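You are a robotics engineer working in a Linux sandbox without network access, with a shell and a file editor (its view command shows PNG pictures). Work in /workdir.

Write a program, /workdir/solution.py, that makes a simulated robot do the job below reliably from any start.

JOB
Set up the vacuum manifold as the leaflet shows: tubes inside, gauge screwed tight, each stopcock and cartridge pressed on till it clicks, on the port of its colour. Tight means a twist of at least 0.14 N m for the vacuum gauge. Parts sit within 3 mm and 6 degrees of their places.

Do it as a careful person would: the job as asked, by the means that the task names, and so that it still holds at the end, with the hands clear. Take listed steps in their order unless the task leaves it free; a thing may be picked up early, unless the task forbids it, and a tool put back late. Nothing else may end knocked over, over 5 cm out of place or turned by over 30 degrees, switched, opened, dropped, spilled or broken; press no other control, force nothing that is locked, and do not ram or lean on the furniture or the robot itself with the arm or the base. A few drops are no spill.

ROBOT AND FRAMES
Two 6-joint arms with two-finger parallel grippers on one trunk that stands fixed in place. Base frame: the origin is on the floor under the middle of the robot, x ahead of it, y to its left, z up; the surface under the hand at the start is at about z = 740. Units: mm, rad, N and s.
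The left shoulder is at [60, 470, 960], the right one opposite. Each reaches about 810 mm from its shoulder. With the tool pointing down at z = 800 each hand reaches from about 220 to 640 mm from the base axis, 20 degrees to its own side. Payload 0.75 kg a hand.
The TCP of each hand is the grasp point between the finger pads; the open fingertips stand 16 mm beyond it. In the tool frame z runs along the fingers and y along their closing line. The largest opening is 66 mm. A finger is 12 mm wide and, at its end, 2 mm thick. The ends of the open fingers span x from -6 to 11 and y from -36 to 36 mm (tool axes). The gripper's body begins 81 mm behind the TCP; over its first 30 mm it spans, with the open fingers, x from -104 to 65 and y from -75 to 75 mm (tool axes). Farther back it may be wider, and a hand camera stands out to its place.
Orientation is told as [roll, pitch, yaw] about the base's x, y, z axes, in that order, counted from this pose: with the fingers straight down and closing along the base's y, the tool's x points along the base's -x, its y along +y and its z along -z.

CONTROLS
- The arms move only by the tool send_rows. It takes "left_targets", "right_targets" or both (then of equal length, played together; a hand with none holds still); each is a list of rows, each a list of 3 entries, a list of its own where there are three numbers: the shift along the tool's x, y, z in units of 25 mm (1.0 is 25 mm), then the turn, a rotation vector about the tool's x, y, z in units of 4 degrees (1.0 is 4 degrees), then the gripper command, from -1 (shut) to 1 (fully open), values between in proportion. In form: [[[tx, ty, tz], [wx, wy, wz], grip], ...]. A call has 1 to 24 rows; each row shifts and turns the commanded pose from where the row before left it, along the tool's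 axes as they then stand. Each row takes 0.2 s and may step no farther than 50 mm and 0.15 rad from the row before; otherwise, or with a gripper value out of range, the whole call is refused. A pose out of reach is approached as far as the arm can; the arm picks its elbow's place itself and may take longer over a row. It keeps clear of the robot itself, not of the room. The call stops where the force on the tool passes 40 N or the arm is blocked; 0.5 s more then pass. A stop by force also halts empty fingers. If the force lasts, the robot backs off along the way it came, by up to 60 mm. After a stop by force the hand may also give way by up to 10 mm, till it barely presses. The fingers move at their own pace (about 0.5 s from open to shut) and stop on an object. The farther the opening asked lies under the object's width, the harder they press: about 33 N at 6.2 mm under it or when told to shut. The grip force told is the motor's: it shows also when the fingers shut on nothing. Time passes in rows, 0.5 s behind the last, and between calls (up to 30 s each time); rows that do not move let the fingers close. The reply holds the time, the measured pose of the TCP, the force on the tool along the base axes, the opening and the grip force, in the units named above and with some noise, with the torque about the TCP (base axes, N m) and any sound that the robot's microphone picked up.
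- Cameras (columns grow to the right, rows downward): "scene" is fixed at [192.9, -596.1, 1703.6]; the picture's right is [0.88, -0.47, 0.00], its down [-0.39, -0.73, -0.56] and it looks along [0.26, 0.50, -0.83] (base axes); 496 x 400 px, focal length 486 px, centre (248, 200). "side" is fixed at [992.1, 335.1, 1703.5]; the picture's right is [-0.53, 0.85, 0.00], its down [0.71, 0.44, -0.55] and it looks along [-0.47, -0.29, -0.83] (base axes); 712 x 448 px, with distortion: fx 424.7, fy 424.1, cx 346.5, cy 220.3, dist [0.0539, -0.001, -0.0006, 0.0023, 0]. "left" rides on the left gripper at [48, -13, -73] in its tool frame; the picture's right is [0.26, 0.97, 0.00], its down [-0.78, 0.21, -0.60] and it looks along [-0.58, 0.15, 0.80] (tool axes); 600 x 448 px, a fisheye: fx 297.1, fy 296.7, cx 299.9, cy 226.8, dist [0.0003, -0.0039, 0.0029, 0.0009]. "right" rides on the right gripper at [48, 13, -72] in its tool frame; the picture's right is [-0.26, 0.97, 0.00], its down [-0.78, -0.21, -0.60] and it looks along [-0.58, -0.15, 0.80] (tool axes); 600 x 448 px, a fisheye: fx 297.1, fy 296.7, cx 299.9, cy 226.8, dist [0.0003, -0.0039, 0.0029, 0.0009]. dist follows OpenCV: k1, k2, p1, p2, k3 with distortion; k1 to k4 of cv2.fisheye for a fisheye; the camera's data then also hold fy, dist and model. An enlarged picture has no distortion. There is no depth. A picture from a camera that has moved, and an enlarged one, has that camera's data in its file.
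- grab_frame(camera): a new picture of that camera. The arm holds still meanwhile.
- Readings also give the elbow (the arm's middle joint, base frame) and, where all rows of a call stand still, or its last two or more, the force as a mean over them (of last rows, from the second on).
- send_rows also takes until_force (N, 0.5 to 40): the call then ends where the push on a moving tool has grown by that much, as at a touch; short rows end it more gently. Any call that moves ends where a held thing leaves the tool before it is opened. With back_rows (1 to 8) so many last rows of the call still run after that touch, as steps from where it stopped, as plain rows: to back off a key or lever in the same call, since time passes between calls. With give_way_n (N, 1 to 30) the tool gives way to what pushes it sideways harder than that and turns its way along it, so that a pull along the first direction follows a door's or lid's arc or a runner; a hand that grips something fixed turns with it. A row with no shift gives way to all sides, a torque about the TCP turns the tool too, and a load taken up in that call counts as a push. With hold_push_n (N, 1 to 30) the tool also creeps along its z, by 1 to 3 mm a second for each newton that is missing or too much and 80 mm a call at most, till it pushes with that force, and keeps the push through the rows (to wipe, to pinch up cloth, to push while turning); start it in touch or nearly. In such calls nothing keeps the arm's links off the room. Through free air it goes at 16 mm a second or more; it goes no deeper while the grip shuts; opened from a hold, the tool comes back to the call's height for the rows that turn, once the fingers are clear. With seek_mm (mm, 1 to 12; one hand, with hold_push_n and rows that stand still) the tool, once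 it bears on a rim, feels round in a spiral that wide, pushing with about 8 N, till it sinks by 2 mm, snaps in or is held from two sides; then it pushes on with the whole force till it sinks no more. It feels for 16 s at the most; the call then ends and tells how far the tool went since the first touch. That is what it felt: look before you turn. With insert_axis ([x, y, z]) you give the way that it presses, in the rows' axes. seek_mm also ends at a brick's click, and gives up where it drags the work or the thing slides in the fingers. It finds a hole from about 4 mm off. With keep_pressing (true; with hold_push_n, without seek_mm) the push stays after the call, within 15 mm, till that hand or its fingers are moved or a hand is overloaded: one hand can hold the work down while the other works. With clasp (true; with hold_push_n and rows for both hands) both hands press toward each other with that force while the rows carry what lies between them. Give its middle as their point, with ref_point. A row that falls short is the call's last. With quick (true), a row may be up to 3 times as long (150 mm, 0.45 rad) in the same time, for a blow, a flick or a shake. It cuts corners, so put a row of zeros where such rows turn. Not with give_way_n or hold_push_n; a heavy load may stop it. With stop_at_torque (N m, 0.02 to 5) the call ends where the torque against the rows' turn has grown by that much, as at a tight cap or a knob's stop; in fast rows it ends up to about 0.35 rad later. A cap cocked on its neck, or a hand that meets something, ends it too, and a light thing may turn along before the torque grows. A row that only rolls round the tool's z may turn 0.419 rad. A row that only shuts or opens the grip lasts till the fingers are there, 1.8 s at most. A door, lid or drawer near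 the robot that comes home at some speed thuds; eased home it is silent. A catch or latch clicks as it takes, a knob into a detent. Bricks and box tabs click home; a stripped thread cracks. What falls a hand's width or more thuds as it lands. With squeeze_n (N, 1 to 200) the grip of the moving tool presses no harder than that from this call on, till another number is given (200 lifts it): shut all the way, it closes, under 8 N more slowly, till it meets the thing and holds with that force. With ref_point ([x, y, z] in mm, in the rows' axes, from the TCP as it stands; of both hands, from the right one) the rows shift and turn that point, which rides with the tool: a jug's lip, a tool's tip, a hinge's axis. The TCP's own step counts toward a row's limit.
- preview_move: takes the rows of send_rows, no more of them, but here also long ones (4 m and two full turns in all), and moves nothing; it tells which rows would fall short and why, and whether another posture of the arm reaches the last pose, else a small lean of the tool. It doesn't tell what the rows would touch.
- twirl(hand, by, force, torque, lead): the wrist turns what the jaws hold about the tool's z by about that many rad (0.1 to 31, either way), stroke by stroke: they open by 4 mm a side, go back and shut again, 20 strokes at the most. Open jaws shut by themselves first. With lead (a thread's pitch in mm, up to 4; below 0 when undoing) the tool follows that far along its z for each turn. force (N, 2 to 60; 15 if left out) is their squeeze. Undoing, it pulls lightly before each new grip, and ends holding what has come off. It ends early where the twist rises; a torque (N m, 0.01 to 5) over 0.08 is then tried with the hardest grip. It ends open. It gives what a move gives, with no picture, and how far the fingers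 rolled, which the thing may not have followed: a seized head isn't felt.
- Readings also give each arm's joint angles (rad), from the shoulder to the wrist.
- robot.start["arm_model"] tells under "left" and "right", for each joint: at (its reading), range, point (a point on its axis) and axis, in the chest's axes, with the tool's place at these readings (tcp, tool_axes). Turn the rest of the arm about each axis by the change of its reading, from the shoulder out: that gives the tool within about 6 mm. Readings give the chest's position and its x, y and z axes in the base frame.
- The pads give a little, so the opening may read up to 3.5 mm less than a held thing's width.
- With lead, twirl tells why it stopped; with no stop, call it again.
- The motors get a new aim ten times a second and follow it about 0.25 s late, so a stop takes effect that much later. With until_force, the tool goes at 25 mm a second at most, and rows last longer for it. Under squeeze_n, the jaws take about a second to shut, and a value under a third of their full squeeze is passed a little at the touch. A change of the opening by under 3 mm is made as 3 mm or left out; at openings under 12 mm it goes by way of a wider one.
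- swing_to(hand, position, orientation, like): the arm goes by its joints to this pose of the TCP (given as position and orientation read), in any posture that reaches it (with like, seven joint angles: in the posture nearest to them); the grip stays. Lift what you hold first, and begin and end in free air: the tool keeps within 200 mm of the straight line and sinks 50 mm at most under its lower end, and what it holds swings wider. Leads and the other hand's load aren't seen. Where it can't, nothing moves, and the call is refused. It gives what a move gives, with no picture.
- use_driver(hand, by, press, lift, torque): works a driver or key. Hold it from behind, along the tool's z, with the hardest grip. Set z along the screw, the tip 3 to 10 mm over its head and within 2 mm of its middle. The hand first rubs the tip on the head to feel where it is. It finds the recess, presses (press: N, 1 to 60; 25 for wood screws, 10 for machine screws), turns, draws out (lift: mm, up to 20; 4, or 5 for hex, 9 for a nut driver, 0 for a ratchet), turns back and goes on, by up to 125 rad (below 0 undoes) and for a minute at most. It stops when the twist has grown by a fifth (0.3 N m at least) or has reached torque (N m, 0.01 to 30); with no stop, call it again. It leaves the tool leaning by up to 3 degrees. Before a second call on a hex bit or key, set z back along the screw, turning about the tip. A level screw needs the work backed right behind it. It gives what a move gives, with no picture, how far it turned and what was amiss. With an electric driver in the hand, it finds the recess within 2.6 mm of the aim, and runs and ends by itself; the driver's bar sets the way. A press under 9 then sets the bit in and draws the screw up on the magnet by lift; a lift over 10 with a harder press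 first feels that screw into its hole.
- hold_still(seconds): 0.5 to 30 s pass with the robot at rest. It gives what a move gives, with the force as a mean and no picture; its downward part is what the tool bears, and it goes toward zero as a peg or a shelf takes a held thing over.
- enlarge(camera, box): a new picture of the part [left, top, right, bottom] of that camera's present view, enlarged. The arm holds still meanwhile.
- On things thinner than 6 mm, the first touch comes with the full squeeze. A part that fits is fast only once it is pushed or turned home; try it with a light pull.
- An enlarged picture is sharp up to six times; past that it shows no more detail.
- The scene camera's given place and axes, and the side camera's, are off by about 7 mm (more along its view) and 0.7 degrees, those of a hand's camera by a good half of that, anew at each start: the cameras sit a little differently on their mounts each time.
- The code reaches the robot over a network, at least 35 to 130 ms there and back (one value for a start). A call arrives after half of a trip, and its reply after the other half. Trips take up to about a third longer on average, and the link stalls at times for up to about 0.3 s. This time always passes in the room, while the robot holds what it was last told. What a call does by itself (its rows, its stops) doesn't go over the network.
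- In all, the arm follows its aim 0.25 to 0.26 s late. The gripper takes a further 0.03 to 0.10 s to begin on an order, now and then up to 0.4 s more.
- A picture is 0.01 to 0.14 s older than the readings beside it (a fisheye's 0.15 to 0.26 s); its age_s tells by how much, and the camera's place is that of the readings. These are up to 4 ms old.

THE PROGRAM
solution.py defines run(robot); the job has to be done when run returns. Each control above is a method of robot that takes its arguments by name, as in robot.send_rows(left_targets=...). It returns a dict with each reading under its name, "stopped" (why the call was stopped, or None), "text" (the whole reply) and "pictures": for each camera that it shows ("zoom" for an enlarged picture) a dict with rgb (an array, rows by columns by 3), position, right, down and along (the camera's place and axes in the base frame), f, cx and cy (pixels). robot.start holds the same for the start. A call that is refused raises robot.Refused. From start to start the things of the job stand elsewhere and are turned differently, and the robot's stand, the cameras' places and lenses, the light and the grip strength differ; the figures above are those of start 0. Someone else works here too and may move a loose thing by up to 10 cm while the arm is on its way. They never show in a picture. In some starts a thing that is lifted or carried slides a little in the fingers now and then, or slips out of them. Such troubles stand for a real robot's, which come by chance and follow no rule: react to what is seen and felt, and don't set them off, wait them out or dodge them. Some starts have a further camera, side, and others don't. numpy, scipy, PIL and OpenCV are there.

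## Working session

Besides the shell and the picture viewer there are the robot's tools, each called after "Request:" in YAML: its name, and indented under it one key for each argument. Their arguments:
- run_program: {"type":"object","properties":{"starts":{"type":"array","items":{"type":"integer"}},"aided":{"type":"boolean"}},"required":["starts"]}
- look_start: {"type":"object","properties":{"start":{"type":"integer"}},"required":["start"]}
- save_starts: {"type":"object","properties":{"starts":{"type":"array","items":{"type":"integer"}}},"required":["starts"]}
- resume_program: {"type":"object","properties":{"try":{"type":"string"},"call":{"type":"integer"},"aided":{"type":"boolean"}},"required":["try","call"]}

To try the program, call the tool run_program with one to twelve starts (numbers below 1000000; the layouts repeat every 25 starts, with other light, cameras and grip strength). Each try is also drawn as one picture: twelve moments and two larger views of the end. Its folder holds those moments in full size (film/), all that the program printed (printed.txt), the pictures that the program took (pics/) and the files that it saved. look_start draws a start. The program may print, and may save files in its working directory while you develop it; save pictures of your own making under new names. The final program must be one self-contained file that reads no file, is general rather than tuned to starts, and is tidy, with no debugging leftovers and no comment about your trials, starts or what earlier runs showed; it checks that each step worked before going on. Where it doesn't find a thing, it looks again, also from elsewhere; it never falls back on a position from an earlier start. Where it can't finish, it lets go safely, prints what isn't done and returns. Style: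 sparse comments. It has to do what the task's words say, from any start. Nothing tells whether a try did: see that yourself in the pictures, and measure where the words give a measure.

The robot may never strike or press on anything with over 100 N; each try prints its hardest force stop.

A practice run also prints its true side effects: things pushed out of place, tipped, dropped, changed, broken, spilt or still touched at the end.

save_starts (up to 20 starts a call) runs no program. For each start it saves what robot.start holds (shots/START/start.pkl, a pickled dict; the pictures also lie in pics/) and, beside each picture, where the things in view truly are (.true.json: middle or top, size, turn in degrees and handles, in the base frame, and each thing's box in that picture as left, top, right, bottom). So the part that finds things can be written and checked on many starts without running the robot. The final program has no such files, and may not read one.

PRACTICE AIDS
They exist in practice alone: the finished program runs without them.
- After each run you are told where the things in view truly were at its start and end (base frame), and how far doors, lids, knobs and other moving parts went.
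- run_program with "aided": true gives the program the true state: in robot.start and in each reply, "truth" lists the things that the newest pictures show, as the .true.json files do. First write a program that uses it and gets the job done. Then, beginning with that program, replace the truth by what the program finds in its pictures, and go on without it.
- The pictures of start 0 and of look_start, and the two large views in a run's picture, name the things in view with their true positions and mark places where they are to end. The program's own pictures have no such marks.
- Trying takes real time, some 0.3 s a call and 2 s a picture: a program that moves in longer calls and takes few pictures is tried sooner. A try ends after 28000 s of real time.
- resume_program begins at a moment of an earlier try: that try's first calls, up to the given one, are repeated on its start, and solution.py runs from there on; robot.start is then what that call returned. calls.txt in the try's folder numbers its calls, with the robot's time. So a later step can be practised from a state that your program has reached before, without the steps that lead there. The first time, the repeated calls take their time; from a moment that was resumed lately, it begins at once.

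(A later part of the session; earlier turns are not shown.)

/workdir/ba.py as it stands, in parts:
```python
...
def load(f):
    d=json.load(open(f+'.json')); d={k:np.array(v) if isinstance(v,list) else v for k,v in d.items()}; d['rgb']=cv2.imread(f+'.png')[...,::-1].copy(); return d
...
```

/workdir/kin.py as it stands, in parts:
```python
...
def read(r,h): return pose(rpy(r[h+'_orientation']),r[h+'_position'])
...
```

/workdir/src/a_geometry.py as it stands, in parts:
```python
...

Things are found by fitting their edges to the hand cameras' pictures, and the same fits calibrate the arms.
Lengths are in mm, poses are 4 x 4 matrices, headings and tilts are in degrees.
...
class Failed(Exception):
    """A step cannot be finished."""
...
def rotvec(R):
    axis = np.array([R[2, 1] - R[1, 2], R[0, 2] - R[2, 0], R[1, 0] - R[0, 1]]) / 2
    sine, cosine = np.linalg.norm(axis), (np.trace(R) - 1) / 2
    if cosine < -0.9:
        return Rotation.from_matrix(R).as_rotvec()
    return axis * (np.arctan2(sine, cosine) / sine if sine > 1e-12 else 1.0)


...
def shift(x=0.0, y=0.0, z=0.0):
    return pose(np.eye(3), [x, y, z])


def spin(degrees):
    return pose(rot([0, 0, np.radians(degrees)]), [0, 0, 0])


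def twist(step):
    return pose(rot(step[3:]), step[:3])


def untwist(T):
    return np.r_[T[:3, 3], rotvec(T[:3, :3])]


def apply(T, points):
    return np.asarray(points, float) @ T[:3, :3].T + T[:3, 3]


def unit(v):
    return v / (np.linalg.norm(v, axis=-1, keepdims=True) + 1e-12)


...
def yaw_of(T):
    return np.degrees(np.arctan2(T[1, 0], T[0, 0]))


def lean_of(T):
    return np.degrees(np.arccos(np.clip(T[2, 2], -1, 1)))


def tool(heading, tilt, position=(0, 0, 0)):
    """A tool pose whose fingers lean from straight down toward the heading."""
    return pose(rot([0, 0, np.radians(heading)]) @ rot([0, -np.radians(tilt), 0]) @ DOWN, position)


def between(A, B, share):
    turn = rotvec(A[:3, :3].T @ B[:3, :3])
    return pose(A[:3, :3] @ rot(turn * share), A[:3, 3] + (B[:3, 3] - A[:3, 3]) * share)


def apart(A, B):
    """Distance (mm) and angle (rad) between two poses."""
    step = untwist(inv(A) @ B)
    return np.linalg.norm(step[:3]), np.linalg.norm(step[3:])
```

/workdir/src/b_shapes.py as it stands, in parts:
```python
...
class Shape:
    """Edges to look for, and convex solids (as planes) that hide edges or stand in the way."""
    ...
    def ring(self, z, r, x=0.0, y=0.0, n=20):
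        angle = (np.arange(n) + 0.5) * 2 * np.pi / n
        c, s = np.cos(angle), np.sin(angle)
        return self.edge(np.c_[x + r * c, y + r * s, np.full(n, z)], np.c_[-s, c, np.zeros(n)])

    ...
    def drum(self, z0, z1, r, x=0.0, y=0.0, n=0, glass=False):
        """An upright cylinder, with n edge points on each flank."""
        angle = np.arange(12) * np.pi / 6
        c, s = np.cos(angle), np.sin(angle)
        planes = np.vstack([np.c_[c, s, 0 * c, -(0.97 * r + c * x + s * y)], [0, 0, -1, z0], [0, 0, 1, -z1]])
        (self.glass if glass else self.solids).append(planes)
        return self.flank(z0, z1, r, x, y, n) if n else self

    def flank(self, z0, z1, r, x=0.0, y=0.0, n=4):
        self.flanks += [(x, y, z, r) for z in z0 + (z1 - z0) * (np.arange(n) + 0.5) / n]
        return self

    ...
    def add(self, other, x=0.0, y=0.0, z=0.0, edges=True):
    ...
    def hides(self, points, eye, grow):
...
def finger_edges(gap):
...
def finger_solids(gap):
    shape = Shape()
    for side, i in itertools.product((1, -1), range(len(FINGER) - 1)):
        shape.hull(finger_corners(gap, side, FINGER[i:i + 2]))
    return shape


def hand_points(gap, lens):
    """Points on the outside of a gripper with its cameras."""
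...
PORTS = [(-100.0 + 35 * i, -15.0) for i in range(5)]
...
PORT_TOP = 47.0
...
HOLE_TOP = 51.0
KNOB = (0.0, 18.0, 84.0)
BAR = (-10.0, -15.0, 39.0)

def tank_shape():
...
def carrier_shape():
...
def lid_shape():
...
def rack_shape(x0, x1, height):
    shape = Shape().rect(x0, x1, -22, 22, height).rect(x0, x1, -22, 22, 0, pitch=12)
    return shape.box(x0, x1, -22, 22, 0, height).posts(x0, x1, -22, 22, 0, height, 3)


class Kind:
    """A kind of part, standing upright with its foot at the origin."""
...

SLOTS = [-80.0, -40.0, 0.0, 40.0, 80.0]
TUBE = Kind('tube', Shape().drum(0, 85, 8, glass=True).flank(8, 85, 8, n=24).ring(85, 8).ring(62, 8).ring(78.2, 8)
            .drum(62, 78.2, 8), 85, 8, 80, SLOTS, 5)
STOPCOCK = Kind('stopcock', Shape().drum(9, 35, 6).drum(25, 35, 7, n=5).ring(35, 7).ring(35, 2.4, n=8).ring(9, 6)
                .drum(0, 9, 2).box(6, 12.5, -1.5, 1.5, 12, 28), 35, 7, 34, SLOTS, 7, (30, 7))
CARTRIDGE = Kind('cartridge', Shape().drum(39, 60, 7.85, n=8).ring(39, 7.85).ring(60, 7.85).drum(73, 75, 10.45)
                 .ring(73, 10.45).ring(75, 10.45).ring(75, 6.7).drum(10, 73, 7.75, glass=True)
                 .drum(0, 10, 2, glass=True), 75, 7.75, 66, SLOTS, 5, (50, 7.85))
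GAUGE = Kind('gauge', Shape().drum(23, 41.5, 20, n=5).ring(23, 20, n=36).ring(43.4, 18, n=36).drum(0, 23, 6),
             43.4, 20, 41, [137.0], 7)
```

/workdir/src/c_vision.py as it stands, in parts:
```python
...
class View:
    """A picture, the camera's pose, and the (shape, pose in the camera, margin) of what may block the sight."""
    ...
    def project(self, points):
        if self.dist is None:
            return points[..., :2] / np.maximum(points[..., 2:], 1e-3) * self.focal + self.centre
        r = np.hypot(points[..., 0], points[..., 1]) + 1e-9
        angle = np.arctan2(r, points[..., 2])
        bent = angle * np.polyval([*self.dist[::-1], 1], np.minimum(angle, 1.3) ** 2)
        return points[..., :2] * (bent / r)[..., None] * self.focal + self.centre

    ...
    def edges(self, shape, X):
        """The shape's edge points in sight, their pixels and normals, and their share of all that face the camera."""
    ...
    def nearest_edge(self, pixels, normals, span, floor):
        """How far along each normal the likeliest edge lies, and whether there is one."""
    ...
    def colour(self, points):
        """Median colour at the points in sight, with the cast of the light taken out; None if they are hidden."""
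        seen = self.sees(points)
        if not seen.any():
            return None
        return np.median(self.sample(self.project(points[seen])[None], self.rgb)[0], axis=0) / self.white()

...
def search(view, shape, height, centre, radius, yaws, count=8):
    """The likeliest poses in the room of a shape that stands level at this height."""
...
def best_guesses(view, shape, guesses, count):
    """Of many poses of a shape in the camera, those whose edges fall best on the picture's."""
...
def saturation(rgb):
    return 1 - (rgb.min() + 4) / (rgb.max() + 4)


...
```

```bash
cd /workdir/src && python3 - <<'EOF'
import re
s=open('b_shapes.py').read()
s=s.replace("KNOB = (0.0, 18.0, 84.0)\nBAR = (-10.0, -15.0, 39.0)","KNOB = (0.0, 18.0, 77.0)\nBAR = (-3.0, -15.2, 29.0)")
i=s.index("SLOTS = [")
s=s[:i]+'''SLOTS = [-80.0, -40.0, 0.0, 40.0, 80.0]
TUBE = Kind('tube', Shape().drum(0, 85, 8, glass=True).flank(8, 85, 8, n=24).drum(62, 78.2, 8)
            .ring(62, 8).ring(78.2, 8).ring(85, 8), 85, 8, 70, SLOTS, 5)
STOPCOCK = Kind('stopcock', Shape().drum(9, 35, 7, n=10).ring(9, 7).ring(35, 7).drum(0, 9, 2)
                .box(-8.5, 9.5, -4, 4, 15, 24).box(9, 12.5, -1.8, 1.8, 12, 28), 35, 7, 25, SLOTS, 7, (32, 7))
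CARTRIDGE = Kind('cartridge', Shape().drum(39, 60, 7.85, n=8).ring(39, 7.85).ring(60, 7.85).drum(73, 75, 10.45)
                 .ring(73, 10.45).ring(75, 10.45).ring(75, 6.7).drum(10, 73, 7.75, glass=True)
                 .drum(0, 10, 2, glass=True), 75, 7.75, 55, SLOTS, 5, (50, 7.85))
GAUGE = Kind('gauge', Shape().drum(23, 41.5, 20, n=5).ring(23, 20, n=36).ring(43.4, 18, n=36).drum(0, 23, 6),
             43.4, 20, 32, [137.0], 7)


'''
open('b_shapes.py','w').write(s)
EOF
cat > d_arm.py <<'EOF'
# ---------------------------------------------------------------- arms

JOINTS = [0, 1, 3, 4, 5, 6]
STIFFNESS = np.array([90, 122, 230, 43, 80, 20.0])  # N m / rad
FRICTION = np.array([3, 18.3, 6.3, 2.3, 4, 2.6]) / 1000  # rad
SAG = 6.0  # N at the wrist that the motors leave to the joints' springs
OPEN = 66.0
PINCH = 12.0  # the fingers bear on a thing this far beyond the TCP
UP = np.array([0, 0, 1.0])


class Stopped(Failed):
    """The robot cut a move short."""


class Arm:
    """Kinematics, calibration and command of one arm; q holds the joint angles as read."""

    def __init__(self, robot, side):
        self.robot, self.side = robot, side
        start = robot.start
        model = start['arm_model'][side]
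        self.limits = np.array(model['range'])[JOINTS]
        self.axes = unit(np.array(model['axis'])[JOINTS])
        self.pivots = np.array(model['point'])[JOINTS] + start['chest position']
        self.rest = pose(Rotation.from_matrix(np.array(model['tool_axes']).T).as_matrix(),
                         np.add(model['tcp'], start['chest position']))
        self.rest, axes, self.pivots = self.chain(-np.array(model['at'])[JOINTS])
        self.axes, self.shoulder = axes.round(), self.pivots[1].copy()
        self.pivots[3:] = self.pivots[4]
        self.pivots[:, 1] = self.shoulder[1]
        self.pivots[0] = self.shoulder
        self.wrist = apply(inv(self.rest), self.pivots[4])
        self.offsets, self.flange, self.bias = np.zeros(6), np.eye(4), np.zeros(6)
        self.grip, self.load, self.held = OPEN, 0.0, None
        self.take(start)
        self.guess_aim()
        picture = start['pictures'][side]
        axes = Rotation.from_matrix(np.c_[picture['right'], picture['down'], picture['along']]).as_matrix()
        self.lens = inv(self.reading) @ pose(axes, picture['position'])
        self.fisheye = View(picture)

    def chain(self, q):
        T, axes, pivots = np.eye(4), [], []
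        for axis, pivot, angle in zip(self.axes, self.pivots, q):
            axes.append(T[:3, :3] @ axis)
            pivots.append(apply(T, pivot))
            R = rot(axis * angle)
            T = T @ pose(R, pivot - R @ pivot)
        return T @ self.rest, np.array(axes), np.array(pivots)

    def angles(self, T):
        """Joint angles of the ideal arm at the pose T, elbow up; the arm stretches out where T is too far."""
        reach = apply(T, self.wrist) - self.shoulder
        upper, fore = self.pivots[2] - self.shoulder, self.pivots[4] - self.pivots[2]
        a, b, d = np.linalg.norm([upper, fore, reach], axis=1)
        rise = np.arcsin(reach[2] / d)
        bend = np.arccos(np.clip([(a * a + d * d - b * b) / (2 * a * d), (b * b + d * d - a * a) / (2 * b * d)], -1, 1))
        waist = np.arctan2(reach[1], reach[0])
        shoulder = np.arctan2(upper[2], upper[0]) - rise - bend[0]
        pitch = np.arctan2(fore[2], fore[0]) - rise + bend[1]
        R = rot([0, -pitch, 0]) @ rot([0, 0, -waist]) @ T[:3, :3] @ self.rest[:3, :3].T
        return np.array([waist, shoulder, pitch - shoulder, np.arctan2(R[1, 0], -R[2, 0]),
                         np.arccos(np.clip(R[0, 0], -1, 1)), np.arctan2(R[0, 1], R[0, 2])])

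    def place(self, q=None):
        """Where the tool truly is at the readings q."""
        return self.chain((self.q if q is None else q) + self.offsets)[0] @ self.flange

    def solve(self, T):
        return self.angles(T @ inv(self.flange)) - self.offsets

    def stretch(self, T):
        return np.linalg.norm(apply(T @ inv(self.flange), self.wrist) - self.shoulder)

    def ease(self, T):
        """Positive where T is reached clear of full stretch, of the joints' ends and of the wrist's singularity."""
        q = self.solve(T)
        room = np.minimum(q - self.limits[:, 0], self.limits[:, 1] - q).min() - 0.1
        return min((595 - self.stretch(T)) / 30, (q[4] - 0.25) / 0.3, room / 0.2, (1.7 - abs(q[3])) / 0.5)

    def bearing(self, point):
        return np.degrees(np.arctan2(point[1] - self.shoulder[1], point[0] - self.shoulder[0]))

    def take(self, reply):
        self.reply = reply
        turn = Rotation.from_euler('xyz', reply[self.side + '_orientation']).as_matrix()
        self.reading = pose(turn @ DOWN, reply[self.side + '_position'])
        self.q = self.angles(self.reading)
        self.gap = reply[self.side + '_finger_gap']

    def give(self, q, force, point=None):
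        """How far the joints' springs give under a force at a point (the wrist, if none is named)."""
        _, axes, pivots = self.chain(q)
        levers = (pivots[4] if point is None else point) - pivots
        return np.cross(axes, levers) @ force / 1000 / STIFFNESS

    def guess_aim(self):
        """Works out the commanded pose from the motors' load, after a call that may have changed it."""
        force = self.reply.get(self.side + '_mean force') or self.reply[self.side + '_contact_force']
        torque = self.chain(self.q)[1] @ self.reply[self.side + '_wrist_torque'] / STIFFNESS
        self.aim = self.chain(self.q + self.give(self.q, SAG * UP - force) - torque + self.bias)[0]

    def lead(self, q, sense, push=0.0):
        """The command that holds the joints at q while they slide in this sense and the fingers push downward."""
        pinch = apply(self.chain(q)[0], [0, 0, PINCH])
        return q + self.give(q, SAG * UP) + self.give(q, (self.load - push) * UP, pinch) + FRICTION * sense + self.bias

    def rows_to(self, command):
        goal, start = self.chain(command)[0], self.aim
        far, angle = apart(start, goal)
        count = int(max(far / 45, angle / 0.14)) + 1
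        rows = []
        for i in range(count):
            T = between(start, goal, (i + 1) / count)
            step = untwist(inv(self.aim) @ T)
            rows.append([list(step[:3] / 25), list(np.degrees(step[3:]) / 4), 2 * self.grip / OPEN - 1])
            self.aim = T
        return rows

    def still(self, count):
        return [[[0, 0, 0], [0, 0, 0], 2 * self.grip / OPEN - 1]] * count

    def rows_along(self, path, push=0.0):
        """Rows that lead the joints through the path, with their friction taken up beforehand."""
        steps = np.diff([self.q, *path], axis=0)
        senses = np.clip(steps * min(len(path), 4) / 0.002, -1, 1)
        rows = self.rows_to(self.lead(self.q, 0.7 * senses[0], np.ravel(push)[0]))
        for q, sense, force in zip(path, senses, np.broadcast_to(push, len(path))):
            rows += self.rows_to(self.lead(q, sense, force))
        self.sense = np.where(np.abs(path[-1] - self.q) > 0.008, np.trunc(senses[-1]), 0)
        return rows

    def learn(self):
        """Corrects the model of the joints' lag by where the last free move came to rest."""
        miss = self.angles(self.aim) - self.lead(self.q, self.sense)
        self.bias += 0.35 * np.clip(miss, -0.012, 0.012) * np.abs(self.sense)

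    def line(self, goal, step, start=None):
        """Joint angles along a straight line of the tool."""
        start = self.place() if start is None else start
        far, angle = apart(start, goal)
        count = int(max(far, angle * 250) / step) + 1
        return [self.solve(between(start, goal, (i + 1) / count)) for i in range(count)]

    def outline(self, gap=None):
        """Points on the hand and on what it holds, in the tool's frame."""
        points = hand_points(self.gap if gap is None else gap, self.lens[:3, 3])
        if self.held:
            points = np.vstack([points, apply(self.held.pose, self.held.corners)])
        return points


EOF
cat > e_room.py <<'EOF'
# ---------------------------------------------------------------- the room

class Thing:
    """A thing that stands level, with the parts that stand in it; spot is its x, y, z and yaw."""

    def __init__(self, name, body, turns=360):
        self.name, self.body, self.turns = name, body, turns
        self.parts, self.spot, self.height, self.carried = {}, None, TABLE, False

    @property
    def pose(self):
        return shift(*self.spot[:3]) @ spin(self.spot[3])

    def put(self, T):
        self.spot = np.array([T[0, 3], T[1, 3], self.height, yaw_of(T), self.height])

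    def shape(self, without=None):
        shape = Shape().add(self.body)
        for key, (kind, position) in self.parts.items():
            if key != without:
                shape.add(kind.shape, *position)
        return shape

    def fill(self, kind):
        self.parts.update({(kind.name, i): (kind, (x, 0, kind.foot)) for i, x in enumerate(kind.slots)})
        return self


class Room:
    """What is known of the things, and the sightings from which their places and the arms' errors are estimated."""

    def __init__(self, arms):
        self.arms, self.sightings = arms, []
        self.tank = Thing('tank', tank_shape(), 180)
        self.carrier = Thing('tube carrier', carrier_shape())
        self.lid = Thing('lid', lid_shape())
        self.tubes = Thing('tube rack', rack_shape(-105, 105, 32.5), 180).fill(TUBE)
        self.cocks = Thing('stopcock rack', rack_shape(-103, 167, 16)).fill(STOPCOCK).fill(GAUGE)
        self.cartridges = Thing('cartridge rack', rack_shape(-105, 105, 27.6), 180).fill(CARTRIDGE)
        self.things = [self.tank, self.carrier, self.lid, self.cocks, self.cartridges, self.tubes]

    def standing(self):
        return [thing for thing in self.things if thing.spot is not None and not thing.carried]

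    def obstacles(self, skip=(), without=None):
        """A function that tells how near some points come to the table and to the things."""
        solids = [(inv(thing.pose), thing.shape(without)) for thing in self.standing() if thing not in skip]

        def clearance(points):
            least = points[:, 2].min() - TABLE
            for T, shape in solids:
                local = apply(T, points)
                near = local[(np.abs(local - [20, 0, 60]) < [200, 110, 130]).all(1)]
                if len(near):
                    least = min(least, shape.distance(near))
            return least
        return clearance

    def record(self, arm, thing, fit):
        spread = np.linalg.inv(fit.info + np.diag([1e-4] * 3 + [1] * 3)) + np.diag([1.0] * 3 + [0.003 ** 2] * 3)
        self.sightings = self.sightings[-89:] + [(arm, arm.q.copy(), thing.spot, fit.X, np.linalg.inv(spread))]
        self.calibrate()

    def calibrate(self):
        spots = list({id(spot): spot for _, _, spot, _, _ in self.sightings}.values())
        size = 12 * len(self.arms) + 4 * len(spots)
        column = {id(spot): 12 * len(self.arms) + 4 * i for i, spot in enumerate(spots)}
        sigma = np.r_[([0.015] * 6 + [4.0] * 3 + [0.025] * 3) * len(self.arms), [1e3, 1e3, 1.5, 1e2] * len(spots)]
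        for round_ in range(4):
            state = [np.r_[arm.offsets, untwist(arm.flange)] for arm in self.arms]
            state += [[0, 0, spot[2] - spot[4], 0] for spot in spots]
            normal, pull = np.diag(sigma ** -2), -np.concatenate(state) / sigma ** 2
            for arm, q, spot, X, weight in self.sightings:
                T, axes, pivots = arm.chain(q + arm.offsets)
                T = T @ arm.flange
                stand = shift(*spot[:3]) @ spin(spot[3])
                error = untwist(inv(T @ arm.lens @ X) @ stand)
                turns = np.vstack([axes, np.zeros((3, 3)), T[:3, :3].T])
                moves = np.cross(turns, spot[:3] - np.vstack([pivots, np.tile(T[:3, 3], (6, 1))]))
                moves[6:9] = T[:3, :3].T
                turns = np.vstack([-turns, np.zeros((3, 3)), np.radians(UP)])
                moves = np.vstack([-moves, np.eye(3), np.zeros(3)])
                slopes = np.c_[moves @ stand[:3, :3], turns @ stand[:3, :3]]
                if round_:
                    weight = weight / (1 + error @ weight @ error / 12)
                index = np.r_[12 * self.arms.index(arm) + np.arange(12), column[id(spot)] + np.arange(4)]
                normal[np.ix_(index, index)] += slopes @ weight @ slopes.T
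                pull[index] -= slopes @ weight @ error
            step = np.linalg.solve(normal, pull)
            for i, arm in enumerate(self.arms):
                arm.offsets = arm.offsets + step[12 * i:12 * i + 6]
                arm.flange = arm.flange @ twist(step[12 * i + 6:12 * i + 12])
            for spot in spots:
                spot[:4] += step[column[id(spot)]:column[id(spot)] + 4]


EOF
cat > f_skills.py <<'EOF'
# ---------------------------------------------------------------- moving and looking

class Skills:
    """Moves and looks of both hands."""

    def __init__(self, robot):
        self.robot = robot
        self.left, self.right = self.arms = [Arm(robot, 'left'), Arm(robot, 'right')]
        self.room = Room(self.arms)
        self.heard = ''

    def call(self, control, **arguments):
        try:
            reply = getattr(self.robot, control)(**arguments)
        except self.robot.Refused as refusal:
            raise Failed(f'{control} was refused: {refusal}') from None
        for arm in self.arms:
            arm.take(reply)
        self.heard += reply['text']
        return reply

    def send(self, rows, **options):
        """Plays the rows of one hand or of both together."""
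        count = max(map(len, rows.values()))
        rows = {arm: mine + arm.still(count - len(mine)) for arm, mine in rows.items()}
        for first in range(0, count, 24):
            try:
                reply = self.call('send_rows', **{arm.side + '_targets': mine[first:first + 24]
                                                  for arm, mine in rows.items()}, **options)
                if reply['stopped']:
                    raise Stopped(reply['stopped'])
            except Failed:
                for arm in rows:
                    arm.guess_aim()
                raise

    def follow(self, arm, path, push=0.0, free=True):
        self.send({arm: arm.rows_along(path, push) + arm.still(1)})
        if free:
            arm.learn()

    def slide(self, arm, goal, step=8.0, push=0.0, free=True):
        self.follow(arm, arm.line(goal, step), push, free)

    def settle(self, arm, goal, point=(0, 0, PINCH), tolerance=0.8, tries=6):
        """Corrects the pose till a point that rides with the tool is at its goal."""
        for _ in range(tries):
            here = arm.place()
            miss = apply(goal, point) - apply(here, point)
            if np.hypot(*miss[:2]) < tolerance and abs(miss[2]) < 2.5 * tolerance and apart(here, goal)[1] < 0.015:
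                return
            self.slide(arm, goal)

    def jaws(self, *openings):
        """Sets the opening of each (arm, mm) with the joints' friction unloaded."""
        rows = {}
        for arm, opening in openings:
            rows[arm] = arm.rows_to(arm.lead(arm.q, 0.0))
            arm.grip = opening
            rows[arm] += arm.still(5)
        self.send(rows)

    def travel(self, arm, goal, opening=None):
        """Goes to a pose by way of a height at which the hand and its load clear everything."""
        if arm.stretch(goal) > 600:
            raise Failed(f'the {arm.side} hand cannot reach {goal[:3, 3].round()}')
        clearance, points = self.room.obstacles(), arm.outline(max(arm.gap, opening or 0))
        start = arm.place()
        enough = min(15, clearance(apply(start, points)) - 1, clearance(apply(goal, points)) - 1)
        best = -np.inf, None
        for rise in (0, 20, 45, 80, 130):
            level = max(start[2, 3], goal[2, 3]) + rise
            over, above = (self.raised(arm, T, level if rise else T[2, 3]) for T in (start, goal))
            a, b = arm.solve(over), arm.solve(above)
            count = int(max(apart(over, above)[0] / 22, np.abs(b - a).max() / 0.08)) + 2
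            shares = np.linspace(0, 1, count + 1)[1:]
            path = [a + (b - a) * s for s in (shares + (1 - np.cos(np.pi * shares)) / 2) / 2]
            if rise:
                path = arm.line(over, 15) + path + arm.line(goal, 12, above)
            least = clearance(np.vstack([apply(arm.place(q), points) for q in path]))
            best = max(best, (least, path), key=lambda option: option[0])
            if least >= enough:
                break
        if best[0] < min(enough, 3):
            raise Failed(f'the {arm.side} hand has no clear way to {goal[:3, 3].round()}')
        if opening is not None:
            arm.grip = opening
        self.follow(arm, best[1])

    @staticmethod
    def raised(arm, T, level):
        """The pose T at this height, drawn in toward the shoulder as far as needed to reach it."""
        high = shift(z=level - T[2, 3]) @ T
        inward = unit((arm.shoulder - apply(high, arm.wrist)) * [1, 1, 0])
        for _ in range(40):
            if arm.stretch(high) <= max(590, arm.stretch(T)) + 0.01:
                break
            high = shift(*4 * inward) @ high
        return high

    @staticmethod
    def home(arm):
        return tool(0, 0, arm.shoulder * [1, 0.9, 1] + [270, 0, 30])

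    def park(self, arm):
        self.travel(arm, self.home(arm))

    def picture(self, arm, points=None):
        """A view of the hand's camera, enlarged round some points (in the camera's frame) if any are given."""
        if points is None:
            picture = self.robot.grab_frame(camera=arm.side)['pictures'][arm.side]
        else:
            size = arm.fisheye.size
            pixels = arm.fisheye.project(points).clip(0, size)
            low, high = pixels.min(0), pixels.max(0)
            side = np.clip((high - low).max() + 30, 120, size[1])
            corner = np.clip((low + high - side) / 2, 0, size - side)
            box = [int(corner[0]), int(corner[1]), int(corner[0] + side), int(corner[1] + side)]
            picture = self.robot.enlarge(camera=arm.side, box=box)['pictures']['zoom']
        view = View(picture, arm.place() @ arm.lens)
        view.blockers.append((finger_solids(arm.gap), inv(arm.lens), 0.8))
        return view

    def calibrate_lens(self, arm):
        """Finds where the camera sits on the hand from the outline of the open fingers."""
        shape, X = finger_edges(arm.gap), inv(arm.lens)
        view = self.picture(arm, apply(X, shape.points))
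        view.blockers = []
        guesses = [X @ shift(*step) for step in itertools.product(np.arange(-9, 10, 2.0), repeat=3)]
        fit = max((Fit(view, shape, guess, (8, 0.005), floor=8) for guess in best_guesses(view, shape, guesses, 4)),
                  key=lambda fit: fit.score)
        if fit.score > 0.8:
            arm.flange = arm.flange @ arm.lens @ fit.X
            arm.lens = inv(fit.X)
        return fit.score > 0.8

    def look_pose(self, arm, point, distance, headings=(0, 20, -20, 45, -45, 80, -80)):
        """A pose from which the point is seen past the fingertips."""
        sight = arm.lens[:3, 3] + distance * unit(np.array([-0.33, -0.006 * arm.lens[1, 3], 0.94]))
        poses = [tool(heading, tilt, point) @ shift(*-sight) for tilt in (0, 12, 24, 36) for heading in headings]
        return next((T for T in poses if arm.ease(T) > 0.4), max(poses, key=arm.ease))

    def add_blockers(self, arm, view, target):
        blockers = [(thing.shape(), inv(view.camera) @ thing.pose, 1.0)
                    for thing in self.room.standing() if thing is not target]
        if arm.held:
            blockers.append((arm.held.cover, inv(arm.lens) @ arm.held.pose, 1.0))
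        view.blockers = view.blockers[:1] + blockers

    @staticmethod
    def paints(view, X, thing, kind):
        """Colours of the thing's parts of one kind, by their keys."""
        z, radius = kind.paint
        eye, colours = inv(X)[:3, 3], {}
        for key, (other, position) in thing.parts.items():
            if other is kind:
                toward = np.degrees(np.arctan2(eye[1] - position[1], eye[0] - position[0]))
                points = np.array([apply(shift(*position) @ spin(toward + a), [radius, 0, z + dz])
                                   for a in (-45, -20, 0, 20, 45) for dz in (-1.5, 0, 1.5)])
                points = points[~thing.shape(key).hides(points, eye, 0.3)]
                colours[key] = view.colour(apply(X, points)) if len(points) else None
        return colours

    @staticmethod
    def port_paints(view, X):
        return {i: view.colour(apply(X, Shape().ring(PORT_TOP, 6.5, x, y).points)) for i, (x, y) in enumerate(PORTS)}

    def plausible(self, view, thing, fit):
        """Whether a fit is good, level and has colour where the thing has."""
        if fit.score < 0.55 or fit.count < 70 or lean_of(view.camera @ fit.X) > 8:
            return False
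        room = self.room
        if thing is room.lid and not thing.parts:
            colours = self.port_paints(view, fit.X)
        elif thing in (room.cocks, room.cartridges):
            colours = self.paints(view, fit.X, thing, STOPCOCK if thing is room.cocks else CARTRIDGE)
        else:
            return True
        vivid = [saturation(colour) > 0.3 for colour in colours.values() if colour is not None]
        return sum(vivid) >= 0.75 * len(vivid)

    def hunt(self, arm, view, thing, centre, radius, yaws):
        """Searches a view for the thing near a point; gives the fit, or None."""
        self.add_blockers(arm, view, thing)
        shape = thing.shape()
        fits = [Fit(view, shape, inv(view.camera) @ T, (15, 0.06))
                for T in search(view, shape, thing.height, centre, radius, yaws)]
        fits = [fit for fit in fits if fit.share > 0.55 and self.plausible(view, thing, fit) and not any(
            np.linalg.norm((view.camera @ fit.X)[:2, 3] - other.spot[:2]) < 35
            for other in self.room.standing() if other is not thing and other.height == thing.height)]
        return max(fits, key=lambda fit: fit.score * fit.share ** 0.5, default=None)

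    def survey(self, arm, things, points):
        """Looks at one point after the other till all the things are found."""
        for point in points:
            missing = [thing for thing in things if thing.spot is None]
            if not missing:
                return
            self.travel(arm, self.look_pose(arm, [*point, TABLE], 340))
            view = self.picture(arm)
            for thing in missing:
                yaws = np.arange(-90 - thing.turns / 2, -90 + thing.turns / 2, 3.0)
                fit = self.hunt(arm, view, thing, point, 200, yaws)
                if fit:
                    thing.put(view.camera @ fit.X)
                    self.room.record(arm, thing, fit)
                    view.camera = arm.place() @ arm.lens

    def measure(self, arm, thing, view=None):
        """The thing's pose as the hand sees it from where it is, or None if it is not near its place."""
        shape = thing.shape()
        if view is None:
            view = self.picture(arm, apply(inv(arm.place() @ arm.lens) @ thing.pose, shape.points))
        self.add_blockers(arm, view, thing)
        X = inv(view.camera) @ thing.pose
        fit = Fit(view, shape, X, (5, 0.025))
        if fit.score < 0.7:
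            guesses = [X @ shift(x, y) @ spin(yaw) for x, y, yaw in
                       itertools.product(range(-15, 16, 3), range(-15, 16, 3), (-3, 0, 3))]
            fits = [Fit(view, shape, guess, (5, 0.025)) for guess in best_guesses(view, shape, guesses, 4)]
            fit = max([fit] + fits, key=lambda fit: fit.score)
        if not self.plausible(view, thing, fit):
            return None
        self.room.record(arm, thing, fit)
        seen = arm.place() @ arm.lens @ fit.X
        far, angle = apart(seen, thing.pose)
        if far > 4 or angle > 0.03:
            self.room.sightings.pop()
            thing.put(seen)
            self.room.record(arm, thing, fit)
        self.view, self.fit = view, fit
        return arm.place() @ arm.lens @ fit.X

    def locate(self, arm, thing):
        """Looks at the whole thing from above, and searches round about if it has been moved."""
        centre, yaw = thing.spot[:2].copy(), thing.spot[3]
        for dx, dy, distance in ((0, 0, 260), (-40, 0, 340), (60, 0, 340), (0, 90, 320), (0, -90, 320)):
            self.travel(arm, self.look_pose(arm, [centre[0] + dx, centre[1] + dy, thing.height + 20], distance))
            seen = self.measure(arm, thing)
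            if seen is not None:
                return seen
            view = self.picture(arm)
            fit = self.hunt(arm, view, thing, centre, 150, yaw + np.arange(-60, 61, 3.0))
            if fit:
                thing.put(view.camera @ fit.X)
                self.room.record(arm, thing, fit)
                return thing.pose
        raise Failed(f'the {thing.name} is not to be found')


EOF
cat > g_job.py <<'EOF'
# ---------------------------------------------------------------- the job

class Job(Skills):

    def prepare(self):
        for arm in self.arms:
            home = self.home(arm)
            angles = Rotation.from_matrix(home[:3, :3] @ DOWN).as_euler('xyz')
            self.call('swing_to', hand=arm.side, position=list(home[:3, 3]), orientation=list(angles),
                      like=list(np.insert(arm.angles(home), 2, 0)))
            arm.aim = home
        self.jaws((self.left, OPEN), (self.right, OPEN))
        room = self.room
        for arm, things in ((self.left, [room.carrier, room.lid, room.tank]),
                            (self.right, [room.cocks, room.cartridges, room.tubes, room.tank])):
            side = np.sign(arm.shoulder[1])
            points = [(x, side * y) for x, y in ((420, 300), (600, 320), (480, 80), (330, 200), (600, 200), (480, 450),
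                                                 (660, 420), (330, 400), (400, 0))]
            for point in points:
                self.travel(arm, self.look_pose(arm, [*point, TABLE], 340))
                if self.calibrate_lens(arm):
                    break
            self.survey(arm, things, points)
            for thing in things:
                if thing.spot is not None:
                    self.locate(arm, thing)
            self.park(arm)


def run(robot):
    Job(robot).prepare()
EOF
cd /workdir && cat > build.sh <<'EOF'
#!/bin/bash
cd /workdir && cat src/[a-g]_*.py > core.py && python3 -m pyflakes core.py 2>/dev/null; python3 -c "import core"
EOF
chmod +x build.sh && ./build.sh
cat > dev.py <<'EOF'
"""Development harness: logging, overlays and checkpoints around core.py."""
import sys, os, time, pickle, traceback, numpy as np, cv2
import core
from core import *
np.set_printoptions(precision=1,suppress=True,linewidth=200)
N={'call':0,'pic':0}
def overlay(view,shape,X,im=None,k=1):
    if im is None: im=cv2.resize(view.rgb[...,::-1].astype(np.uint8),None,fx=k,fy=k,interpolation=cv2.INTER_CUBIC)
    P,uv,n,sh=view.edges(shape,X)
    if len(P):
        off,f=view.nearest_edge(uv,n,3,2.0)
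        for p,o,g in zip(uv,off,f): cv2.circle(im,tuple((((p+.5)*k-.5)*16).astype(int)),18,(0,255,0) if g and abs(o)<1.1 else (0,0,255),-1,cv2.LINE_AA,4)
    return im
def save(name,im):
    os.makedirs('ov',exist_ok=True); cv2.imwrite(f"ov/{N['call']:03d}_{name}.jpg",im,[1,90])
class Proxy:
    def __init__(s,robot): s.r=robot; s.start=robot.start; s.Refused=robot.Refused
    def __getattr__(s,k):
        f=getattr(s.r,k)
        def g(**kw):
            N['call']+=1
            r=f(**kw)
            if 'truth' in r: N['truth']=r['truth']
            extra=[l for l in r['text'].split('\n') if l and not l.startswith(('time_s','left_','right_','chest','left joints','right joints')) and k not in('enlarge','grab_frame')]
            if extra or r.get('stopped'): log('  >>',k,r.get('stopped'),'|',' / '.join(extra)[:400])
            return r
        return g
def log(*a): print(f"[{N['call']}]",*a,flush=True)
def wrapm(cls,name,after):
    f=getattr(cls,name)
    def g(s,*a,**k):
        t=time.process_time(); r=f(s,*a,**k); after(s,r,time.process_time()-t,*a,**k); return r
    setattr(cls,name,g)
_init=Fit.__init__
def finit(s,view,shape,X,*a,**k):
    _init(s,view,shape,X,*a,**k); s.view,s.shape,s.X0=view,shape,X; N.setdefault('fits',[]).append(s); N['fits']=N['fits'][-12:]
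Fit.__init__=finit
def bestfit(view=None):
    v=view or N['fits'][-1].view; sh=N['fits'][-1].shape
    return max([f for f in N['fits'] if f.view is v and f.shape is sh],key=lambda f:f.score)
def a_lens(s,r,t,arm):
    f=bestfit(); log('lens',arm.side,r,'%.2f'%f.score,arm.lens[:3,3],np.degrees(rotvec(arm.lens[:3,:3])),'%.1fs'%t); save('lens',overlay(f.view,f.shape,f.X))
def a_hunt(s,r,t,arm,view,thing,*a):
    fs=[f for f in N['fits'] if f.view is view and f.shape is N['fits'][-1].shape]
    log('hunt',arm.side,thing.name,None if r is None else ((view.camera@r.X)[:3,3],round(yaw_of(view.camera@r.X),1),'lean %.1f'%lean_of(view.camera@r.X),'%.2f %.2f'%(r.score,r.share)),'all',' '.join('%.2f/%.2f'%(f.score,f.share) for f in fs),'%.1fs'%t)
    f=r or bestfit(view); save('hunt_'+thing.name.replace(' ','_'),overlay(view,f.shape,f.X))
def a_measure(s,r,t,arm,thing,*a,**k):
    f=bestfit(); d=untwist(inv(N['pred'])@f.X)
    log('measure',arm.side,thing.name,'FAIL' if r is None else (r[:3,3],round(yaw_of(r),1),'lean %.1f'%lean_of(r)),'sc %.2f sh %.2f n %d'%(f.score,f.share,f.count),'d',d[:3],np.degrees(d[3:]),'%.1fs'%t)
    save(thing.name.replace(' ','_'),overlay(f.view,f.shape,f.X))
_m=Skills.measure
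def m2(s,arm,thing,*a,**k):
    N['pred']=inv(arm.place()@arm.lens)@thing.pose; return _m(s,arm,thing,*a,**k)
Skills.measure=m2
wrapm(Skills,'calibrate_lens',a_lens); wrapm(Skills,'hunt',a_hunt); wrapm(Skills,'measure',a_measure)
def a_move(name):
    def f(s,r,t,arm,goal,*a,**k):
        h=arm.place(); log(name,arm.side,goal[:3,3],'miss',h[:3,3]-goal[:3,3],'%.1f deg'%np.degrees(apart(h,goal)[1]),'gap',arm.gap,'str %.0f'%arm.stretch(goal),'q5 %.2f'%arm.q[4],'bias',arm.bias*1000)
    return f
for n in ('travel','slide'): wrapm(Skills,n,a_move(n))
def report(job):
    for arm in job.arms: log('calib',arm.side,np.degrees(arm.offsets),arm.flange[:3,3],np.degrees(rotvec(arm.flange[:3,:3])))
    for t in job.room.things: log('thing',t.name,t.spot)
def checkpoint(job,name):
    rb=job.robot; job.robot=None
    for a in job.arms: a.robot=None
    keep={k:job.__dict__.pop(k) for k in ('view','fit') if k in job.__dict__}
    pickle.dump((N['call'],job),open(f'ck_{name}.pkl','wb'))
    job.robot=rb; job.__dict__.update(keep); log('checkpoint',name)
def restore(robot,f):
    N['call'],job=pickle.load(open(f,'rb')); job.robot=Proxy(robot)
    kinds={k.name:k for k in (TUBE,STOPCOCK,CARTRIDGE,GAUGE)}
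    for t,b in zip(job.room.things,Room(job.arms).things):
        t.body=b.body; t.parts={k:(kinds[v[0].name],v[1]) for k,v in t.parts.items()}
    return job
EOF
cat > solution.py <<'EOF'
import sys; sys.path.insert(0,'/workdir')
from dev import *
def run(robot):
    job=Job(Proxy(robot))
    try:
        job.prepare(); report(job); checkpoint(job,'prepare')
    except Exception: traceback.print_exc(file=sys.stdout)
EOF
cat > t.py <<'EOF'
import pickle,sys
from core import *
np.set_printoptions(precision=3,suppress=True,linewidth=200)
class R: start=pickle.load(open('shots/1/start.pkl','rb'))
for h in ('left','right'):
    a=Arm(R,h); print(a.axes.tolist(),a.pivots,a.rest,a.wrist,a.q,R.start[h+'_joint angles'],apart(a.chain(a.q)[0],a.reading),a.aim[:3,3]-a.reading[:3,3],a.lens[:3,3])
    s=Skills(R); T=s.look_pose(a,[600,320*np.sign(a.shoulder[1]),740],340); print(T,a.ease(T))
EOF
python3 t.py
```

```text
[[0.0, 0.0, -1.0], [0.0, 1.0, 0.0], [0.0, 1.0, -0.0], [0.0, -0.0, -1.0], [0.0, 1.0, -0.0], [0.0, -0.0, -1.0]] [[  60.     470.1    959.7  ]
 [  60.     470.1    959.7  ]
 [ 119.489  470.1   1259.728]
 [ 119.545  470.1   1559.763]
 [ 119.545  470.1   1559.763]
 [ 119.545  470.1   1559.763]] [[   1.       0.001   -0.001  119.486]
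 [  -0.001    1.       0.     470.118]
 [   0.001   -0.       1.    1759.483]
 [   0.       0.       0.       1.   ]] [  -0.128    0.002 -199.719] [-1.121  0.761  0.466 -1.143  1.726 -0.324] [1.121, 0.757, 0.0, 0.471, 0.002, 1.925, 1.119] (np.float64(1051.7823544862895), np.float64(1.525907458815537)) [-160.087 1027.917  129.209] [ 48.573 -13.536 -71.729]
[[ -1.      0.      0.    536.323]
 [  0.      1.      0.    305.91 ]
 [  0.      0.     -1.    988.015]
 [  0.      0.      0.      1.   ]] 1.3953519069064138
[[0.0, 0.0, 1.0], [-0.0, 1.0, 0.0], [-0.0, 1.0, 0.0], [-0.0, -0.0, 1.0], [0.0, 1.0, -0.0], [0.0, -0.0, 1.0]] [[  60.    -469.9    959.7  ]
 [  60.    -469.9    959.7  ]
 [ 119.539 -469.9   1259.661]
 [ 119.523 -469.9   1559.663]
 [ 119.523 -469.9   1559.663]
 [ 119.523 -469.9   1559.663]] [[   1.      -0.001   -0.001  119.417]
 [   0.001    1.      -0.    -469.936]
 [   0.001    0.       1.    1759.368]
 [   0.       0.       0.       1.   ]] [  -0.048    0.034 -199.705] [ 0.265 -0.159  1.874  0.267  1.439 -0.038] [0.265, -0.159, 0.0, 1.874, 0.002, 1.433, 0.265] (np.float64(52.30433872549299), np.float64(0.37362964605787413)) [-12.993  50.187  14.059] [ 48.015  13.2   -73.466]
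[[  -1.       0.       0.     535.747]
 [   0.       1.       0.    -306.255]
 [   0.       0.      -1.     986.331]
 [   0.       0.       0.       1.   ]] 1.4425609240024984
```

```bash
cd /workdir && python3 - <<'EOF'
s=open('src/d_arm.py').read()
a=s.index("        self.limits = np.array(model"); b=s.index("        self.offsets, self.flange")
s=s[:a]+'''        points = np.vstack([np.array(model['point'])[[1, 3, 5]], model['tcp']]) + start['chest position']
        self.shoulder, self.links = points[0], np.linalg.norm(np.diff(points, axis=0), axis=1)
        self.pivots = self.shoulder + np.outer(np.r_[0, np.cumsum(self.links)][[0, 0, 1, 2, 2, 2]], [1, 0, 0])
        self.rest = tool(0, 90, self.shoulder + [self.links.sum(), 0, 0])
        self.wrist = np.array([0, 0, -self.links[2]])
        zero = self.angles(pose(np.array(model['tool_axes']).T, points[3])) - np.array(model['at'])[JOINTS]
        self.limits = np.array(model['range'])[JOINTS] + (zero * AXES[:, 1])[:, None]
'''+s[b:]
s=s.replace("zip(self.axes, self.pivots, q)","zip(AXES, self.pivots, q)")
s=s.replace("JOINTS = [0, 1, 3, 4, 5, 6]\n","JOINTS = [0, 1, 3, 4, 5, 6]\nAXES = np.eye(3)[[2, 1, 1, 0, 1, 0]]  # with the arm stretched out along x\n")
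s=s.replace('''        upper, fore = self.pivots[2] - self.shoulder, self.pivots[4] - self.pivots[2]
        a, b, d = np.linalg.norm([upper, fore, reach], axis=1)
''','''        a, b, d = *self.links[:2], np.linalg.norm(reach)
''')
s=s.replace('''        shoulder = np.arctan2(upper[2], upper[0]) - rise - bend[0]
        pitch = np.arctan2(fore[2], fore[0]) - rise + bend[1]
''','''        shoulder, pitch = -rise - bend[0], -rise + bend[1]
''')
s=s.replace("q holds the joint angles as read","q holds the joint angles of the pose that is read")
open('src/d_arm.py','w').write(s)
s=open('src/g_job.py').read()
s=s.replace("like=list(np.insert(arm.angles(home), 2, 0))","like=[0, 0, 0, 1.7, 0, 1.4, 0]")
open('src/g_job.py','w').write(s)
EOF
./build.sh; sed -i 's/a.axes.tolist(),a.pivots,a.rest,a.wrist/a.limits.T,a.links/' t.py; python3 t.py
```

```text
[[-3.054 -3.191 -0.159 -3.054 -1.834 -3.054]
 [ 3.054 -0.154  2.913  3.054  2.198  3.054]] [305.869 300.035 199.719] [-1.121 -0.615  0.271 -0.001  1.928 -1.119] [1.121, 0.757, 0.0, 0.471, 0.002, 1.925, 1.119] (np.float64(7.565617224752967e-13), np.float64(1.365807309741646e-16)) [-1.203  0.886 14.456] [ 48.573 -13.536 -71.729]
[[ -1.      0.      0.    536.323]
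 [  0.      1.      0.    305.91 ]
 [  0.      0.     -1.    988.015]
 [  0.      0.      0.      1.   ]] 1.399020306938731
[[-3.054 -3.19  -0.161 -3.054 -1.833 -3.054]
 [ 3.054 -0.153  2.911  3.054  2.198  3.054]] [305.813 300.002 199.705] [ 0.265 -1.534  1.679  0.002  1.433  0.265] [0.265, -0.159, 0.0, 1.874, 0.002, 1.433, 0.265] (np.float64(4.1382633578908315e-13), np.float64(6.894848386914814e-17)) [0.791 0.212 7.11 ] [ 48.015  13.2   -73.466]
[[  -1.       0.       0.     535.747]
 [   0.       1.       0.    -306.255]
 [   0.       0.      -1.     986.331]
 [   0.       0.       0.       1.   ]] 1.444264649689732
```

Request:
run_program:
  starts: [0]

```text
start 0: the program ran to its end; ended at 69 s after 33 calls; force stops 0; side effects: none; picture: runs/011_start0/film.png
truly, at the start (base frame, mm): manifold tank middle [463.0, 67.0, 793.0], turned -68.0 degrees; tube carrier middle [404.0, 356.0, 786.0], turned -118.0 degrees; manifold lid middle [621.0, 362.0, 763.0], turned -88.0 degrees; collection tube middle [682.0, -258.0, 787.0], turned -104.0 degrees; collection tube middle [672.0, -297.0, 787.0], turned -104.0 degrees; collection tube middle [663.0, -336.0, 787.0], turned -104.0 degrees; collection tube middle [653.0, -375.0, 787.0], turned -104.0 degrees; collection tube middle [643.0, -414.0, 787.0], turned -104.0 degrees; red stopcock middle [357.0, -212.0, 764.0], turned -98.0 degrees; red cartridge middle [558.0, -243.0, 782.0], turned -89.0 degrees; yellow stopcock middle [346.0, -292.0, 764.0], turned -98.0 degrees; yellow cartridge middle [556.0, -123.0, 782.0], turned -89.0 degrees; green stopcock middle [368.0, -133.0, 764.0], turned -98.0 degrees; green cartridge middle [558.0, -283.0, 782.0], turned -89.0 degrees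; blue stopcock middle [362.0, -173.0, 764.0], turned -98.0 degrees; blue cartridge middle [557.0, -203.0, 782.0], turned -89.0 degrees
truly, at the end (base frame, mm): manifold tank middle [463.0, 67.0, 793.0], turned -68.0 degrees; tube carrier middle [404.0, 356.0, 786.0], turned -118.0 degrees; manifold lid middle [621.0, 362.0, 763.0], turned -88.0 degrees; collection tube middle [682.0, -258.0, 787.0], turned -104.0 degrees; collection tube middle [672.0, -297.0, 787.0], turned -104.0 degrees; collection tube middle [663.0, -336.0, 787.0], turned -104.0 degrees; collection tube middle [653.0, -375.0, 787.0], turned -104.0 degrees; collection tube middle [643.0, -414.0, 787.0], turned -104.0 degrees; red stopcock middle [357.0, -212.0, 764.0], turned -98.0 degrees; red cartridge middle [558.0, -243.0, 782.0], turned -89.0 degrees; yellow stopcock middle [346.0, -292.0, 764.0], turned -98.0 degrees; yellow cartridge middle [556.0, -123.0, 782.0], turned -89.0 degrees; green stopcock middle [368.0, -133.0, 764.0], turned -98.0 degrees; green cartridge middle [558.0, -283.0, 782.0], turned -89.0 degrees; blue stopcock middle [362.0, -173.0, 764.0], turned -98.0 degrees; blue cartridge middle [557.0, -203.0, 782.0], turned -89.0 degrees
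58.7, -214.6,  735.5]), np.float64(-100.0), 'lean 0.2', '0.78 1.00') all 0.78/1.00 0.63/1.00 0.65/1.00 0.60/1.00 0.38/1.00 0.63/1.00 0.58/1.00 0.53/1.00 0.9s
[22] hunt right cartridge rack (array([ 557. , -212.7,  737.2]), np.float64(-91.0), 'lean 1.2', '0.85 0.59') all 0.85/0.59 0.41/0.95 0.67/0.78 0.38/0.93 0.55/0.98 0.38/1.00 0.33/0.98 0.21/0.97 0.8s
[22] hunt right tube rack (array([ 655. , -350.3,  705.1]), np.float64(-107.9), 'lean 3.9', '0.58 0.98') all 0.37/0.99 0.39/0.92 0.25/0.85 0.34/0.97 0.21/0.96 0.39/0.98 0.34/0.92 0.58/0.98 0.9s
[23] travel right [ 332.4 -205.9  926.2] miss [-0.5 -0.1 -0.2] 0.3 deg gap 65.9 str 415 q5 1.16 bias [ 0.2 -0.8 -0.7  0.7  2.3 -0.6]
[24] measure right stopcock rack (array([ 362.1, -213. ,  740.7]), np.float64(-98.8), 'lean 0.1') sc 0.96 sh 0.99 n 376 d [ 0.8 -3.1  2.6] [ 1.  -0.5 -0.1] 0.1s
[25] travel right [ 526.5 -200.2  926.2] miss [-0.3 -1.   1.1] 0.2 deg gap 65.9 str 565 q5 1.51 bias [ 0.8 -0.2 -0.7  0.3  0.8  0.9]
[26] measure right cartridge rack (array([ 562.8, -205.6,  740.6]), np.float64(-89.5), 'lean 0.1') sc 0.89 sh 0.95 n 460 d [-1.6 -0.1  0.7] [-0.2 -0.1 -0.1] 0.1s
[27] travel right [ 575.5 -327.7  915.2] miss [-0.4 -0.1 -1.1] 0.2 deg gap 65.9 str 519 q5 1.13 bias [ 0.8 -0.8 -0.8  0.2  0.4  0.6]
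[28] measure right tube rack FAIL sc 0.46 sh 0.74 n 190 d [-2.4 20.3 -5. ] [-1.5 -0.8  0.5] 2.6s
[29] hunt right tube rack (array([ 668.4, -338.5,  739.7]), np.float64(-104.0), 'lean 0.4', '0.67 0.72') all 0.67/0.72 0.54/0.85 0.54/0.30 0.60/0.65 0.65/0.72 0.42/0.87 0.33/0.41 0.46/0.65 0.7s
[30] travel right [369.9  40.3 897.3] miss [-0.4  1.4  1.9] 0.3 deg gap 65.9 str 549 q5 1.08 bias [ 0.4 -0.5  0.9 -0.5 -0.   0.4]
[31] measure right tank (array([466.5,  67.7, 740.6]), np.float64(-68.4), 'lean 0.3') sc 0.78 sh 0.58 n 153 d [2.7 4.2 1.8] [ 0.5 -0.  -0.7] 1.4s
[33] travel right [ 330.1 -422.7  989.8] miss [-0.8 -0.1  2.3] 0.3 deg gap 65.9 str 359 q5 1.33 bias [ 0.3  2.3  0.9 -0.6 -1.   0.2]
[33] calib left [-0.1  0.1 -0.2  0.2  0.1 -0.5] [-0.4  0.6 -1.7] [ 0.3  0.1 -1.3]
[33] calib right [ 0.3  0.  -0.3 -0.1 -0.8 -0.5] [ 1.2 -0.9  0.2] [ 0.4 -0.1 -1.4]
[33] thing tank [466.4  67.5 740.4 -68.3 740. ]
[33] thing tube carrier [ 408.2  357.1  739.3 -118.4  740. ]
[33] thing lid [625.  362.5 740.4 -88.3 740. ]
[33] thing stopcock rack [ 360.4 -209.4  740.4  -97.8  740. ]
[33] thing cartridge rack [ 560.5 -201.9  740.4  -88.9  740. ]
[33] thing tube rack [ 667.7 -335.1  739.7 -103.7  740. ]
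[33] checkpoint prepare
```

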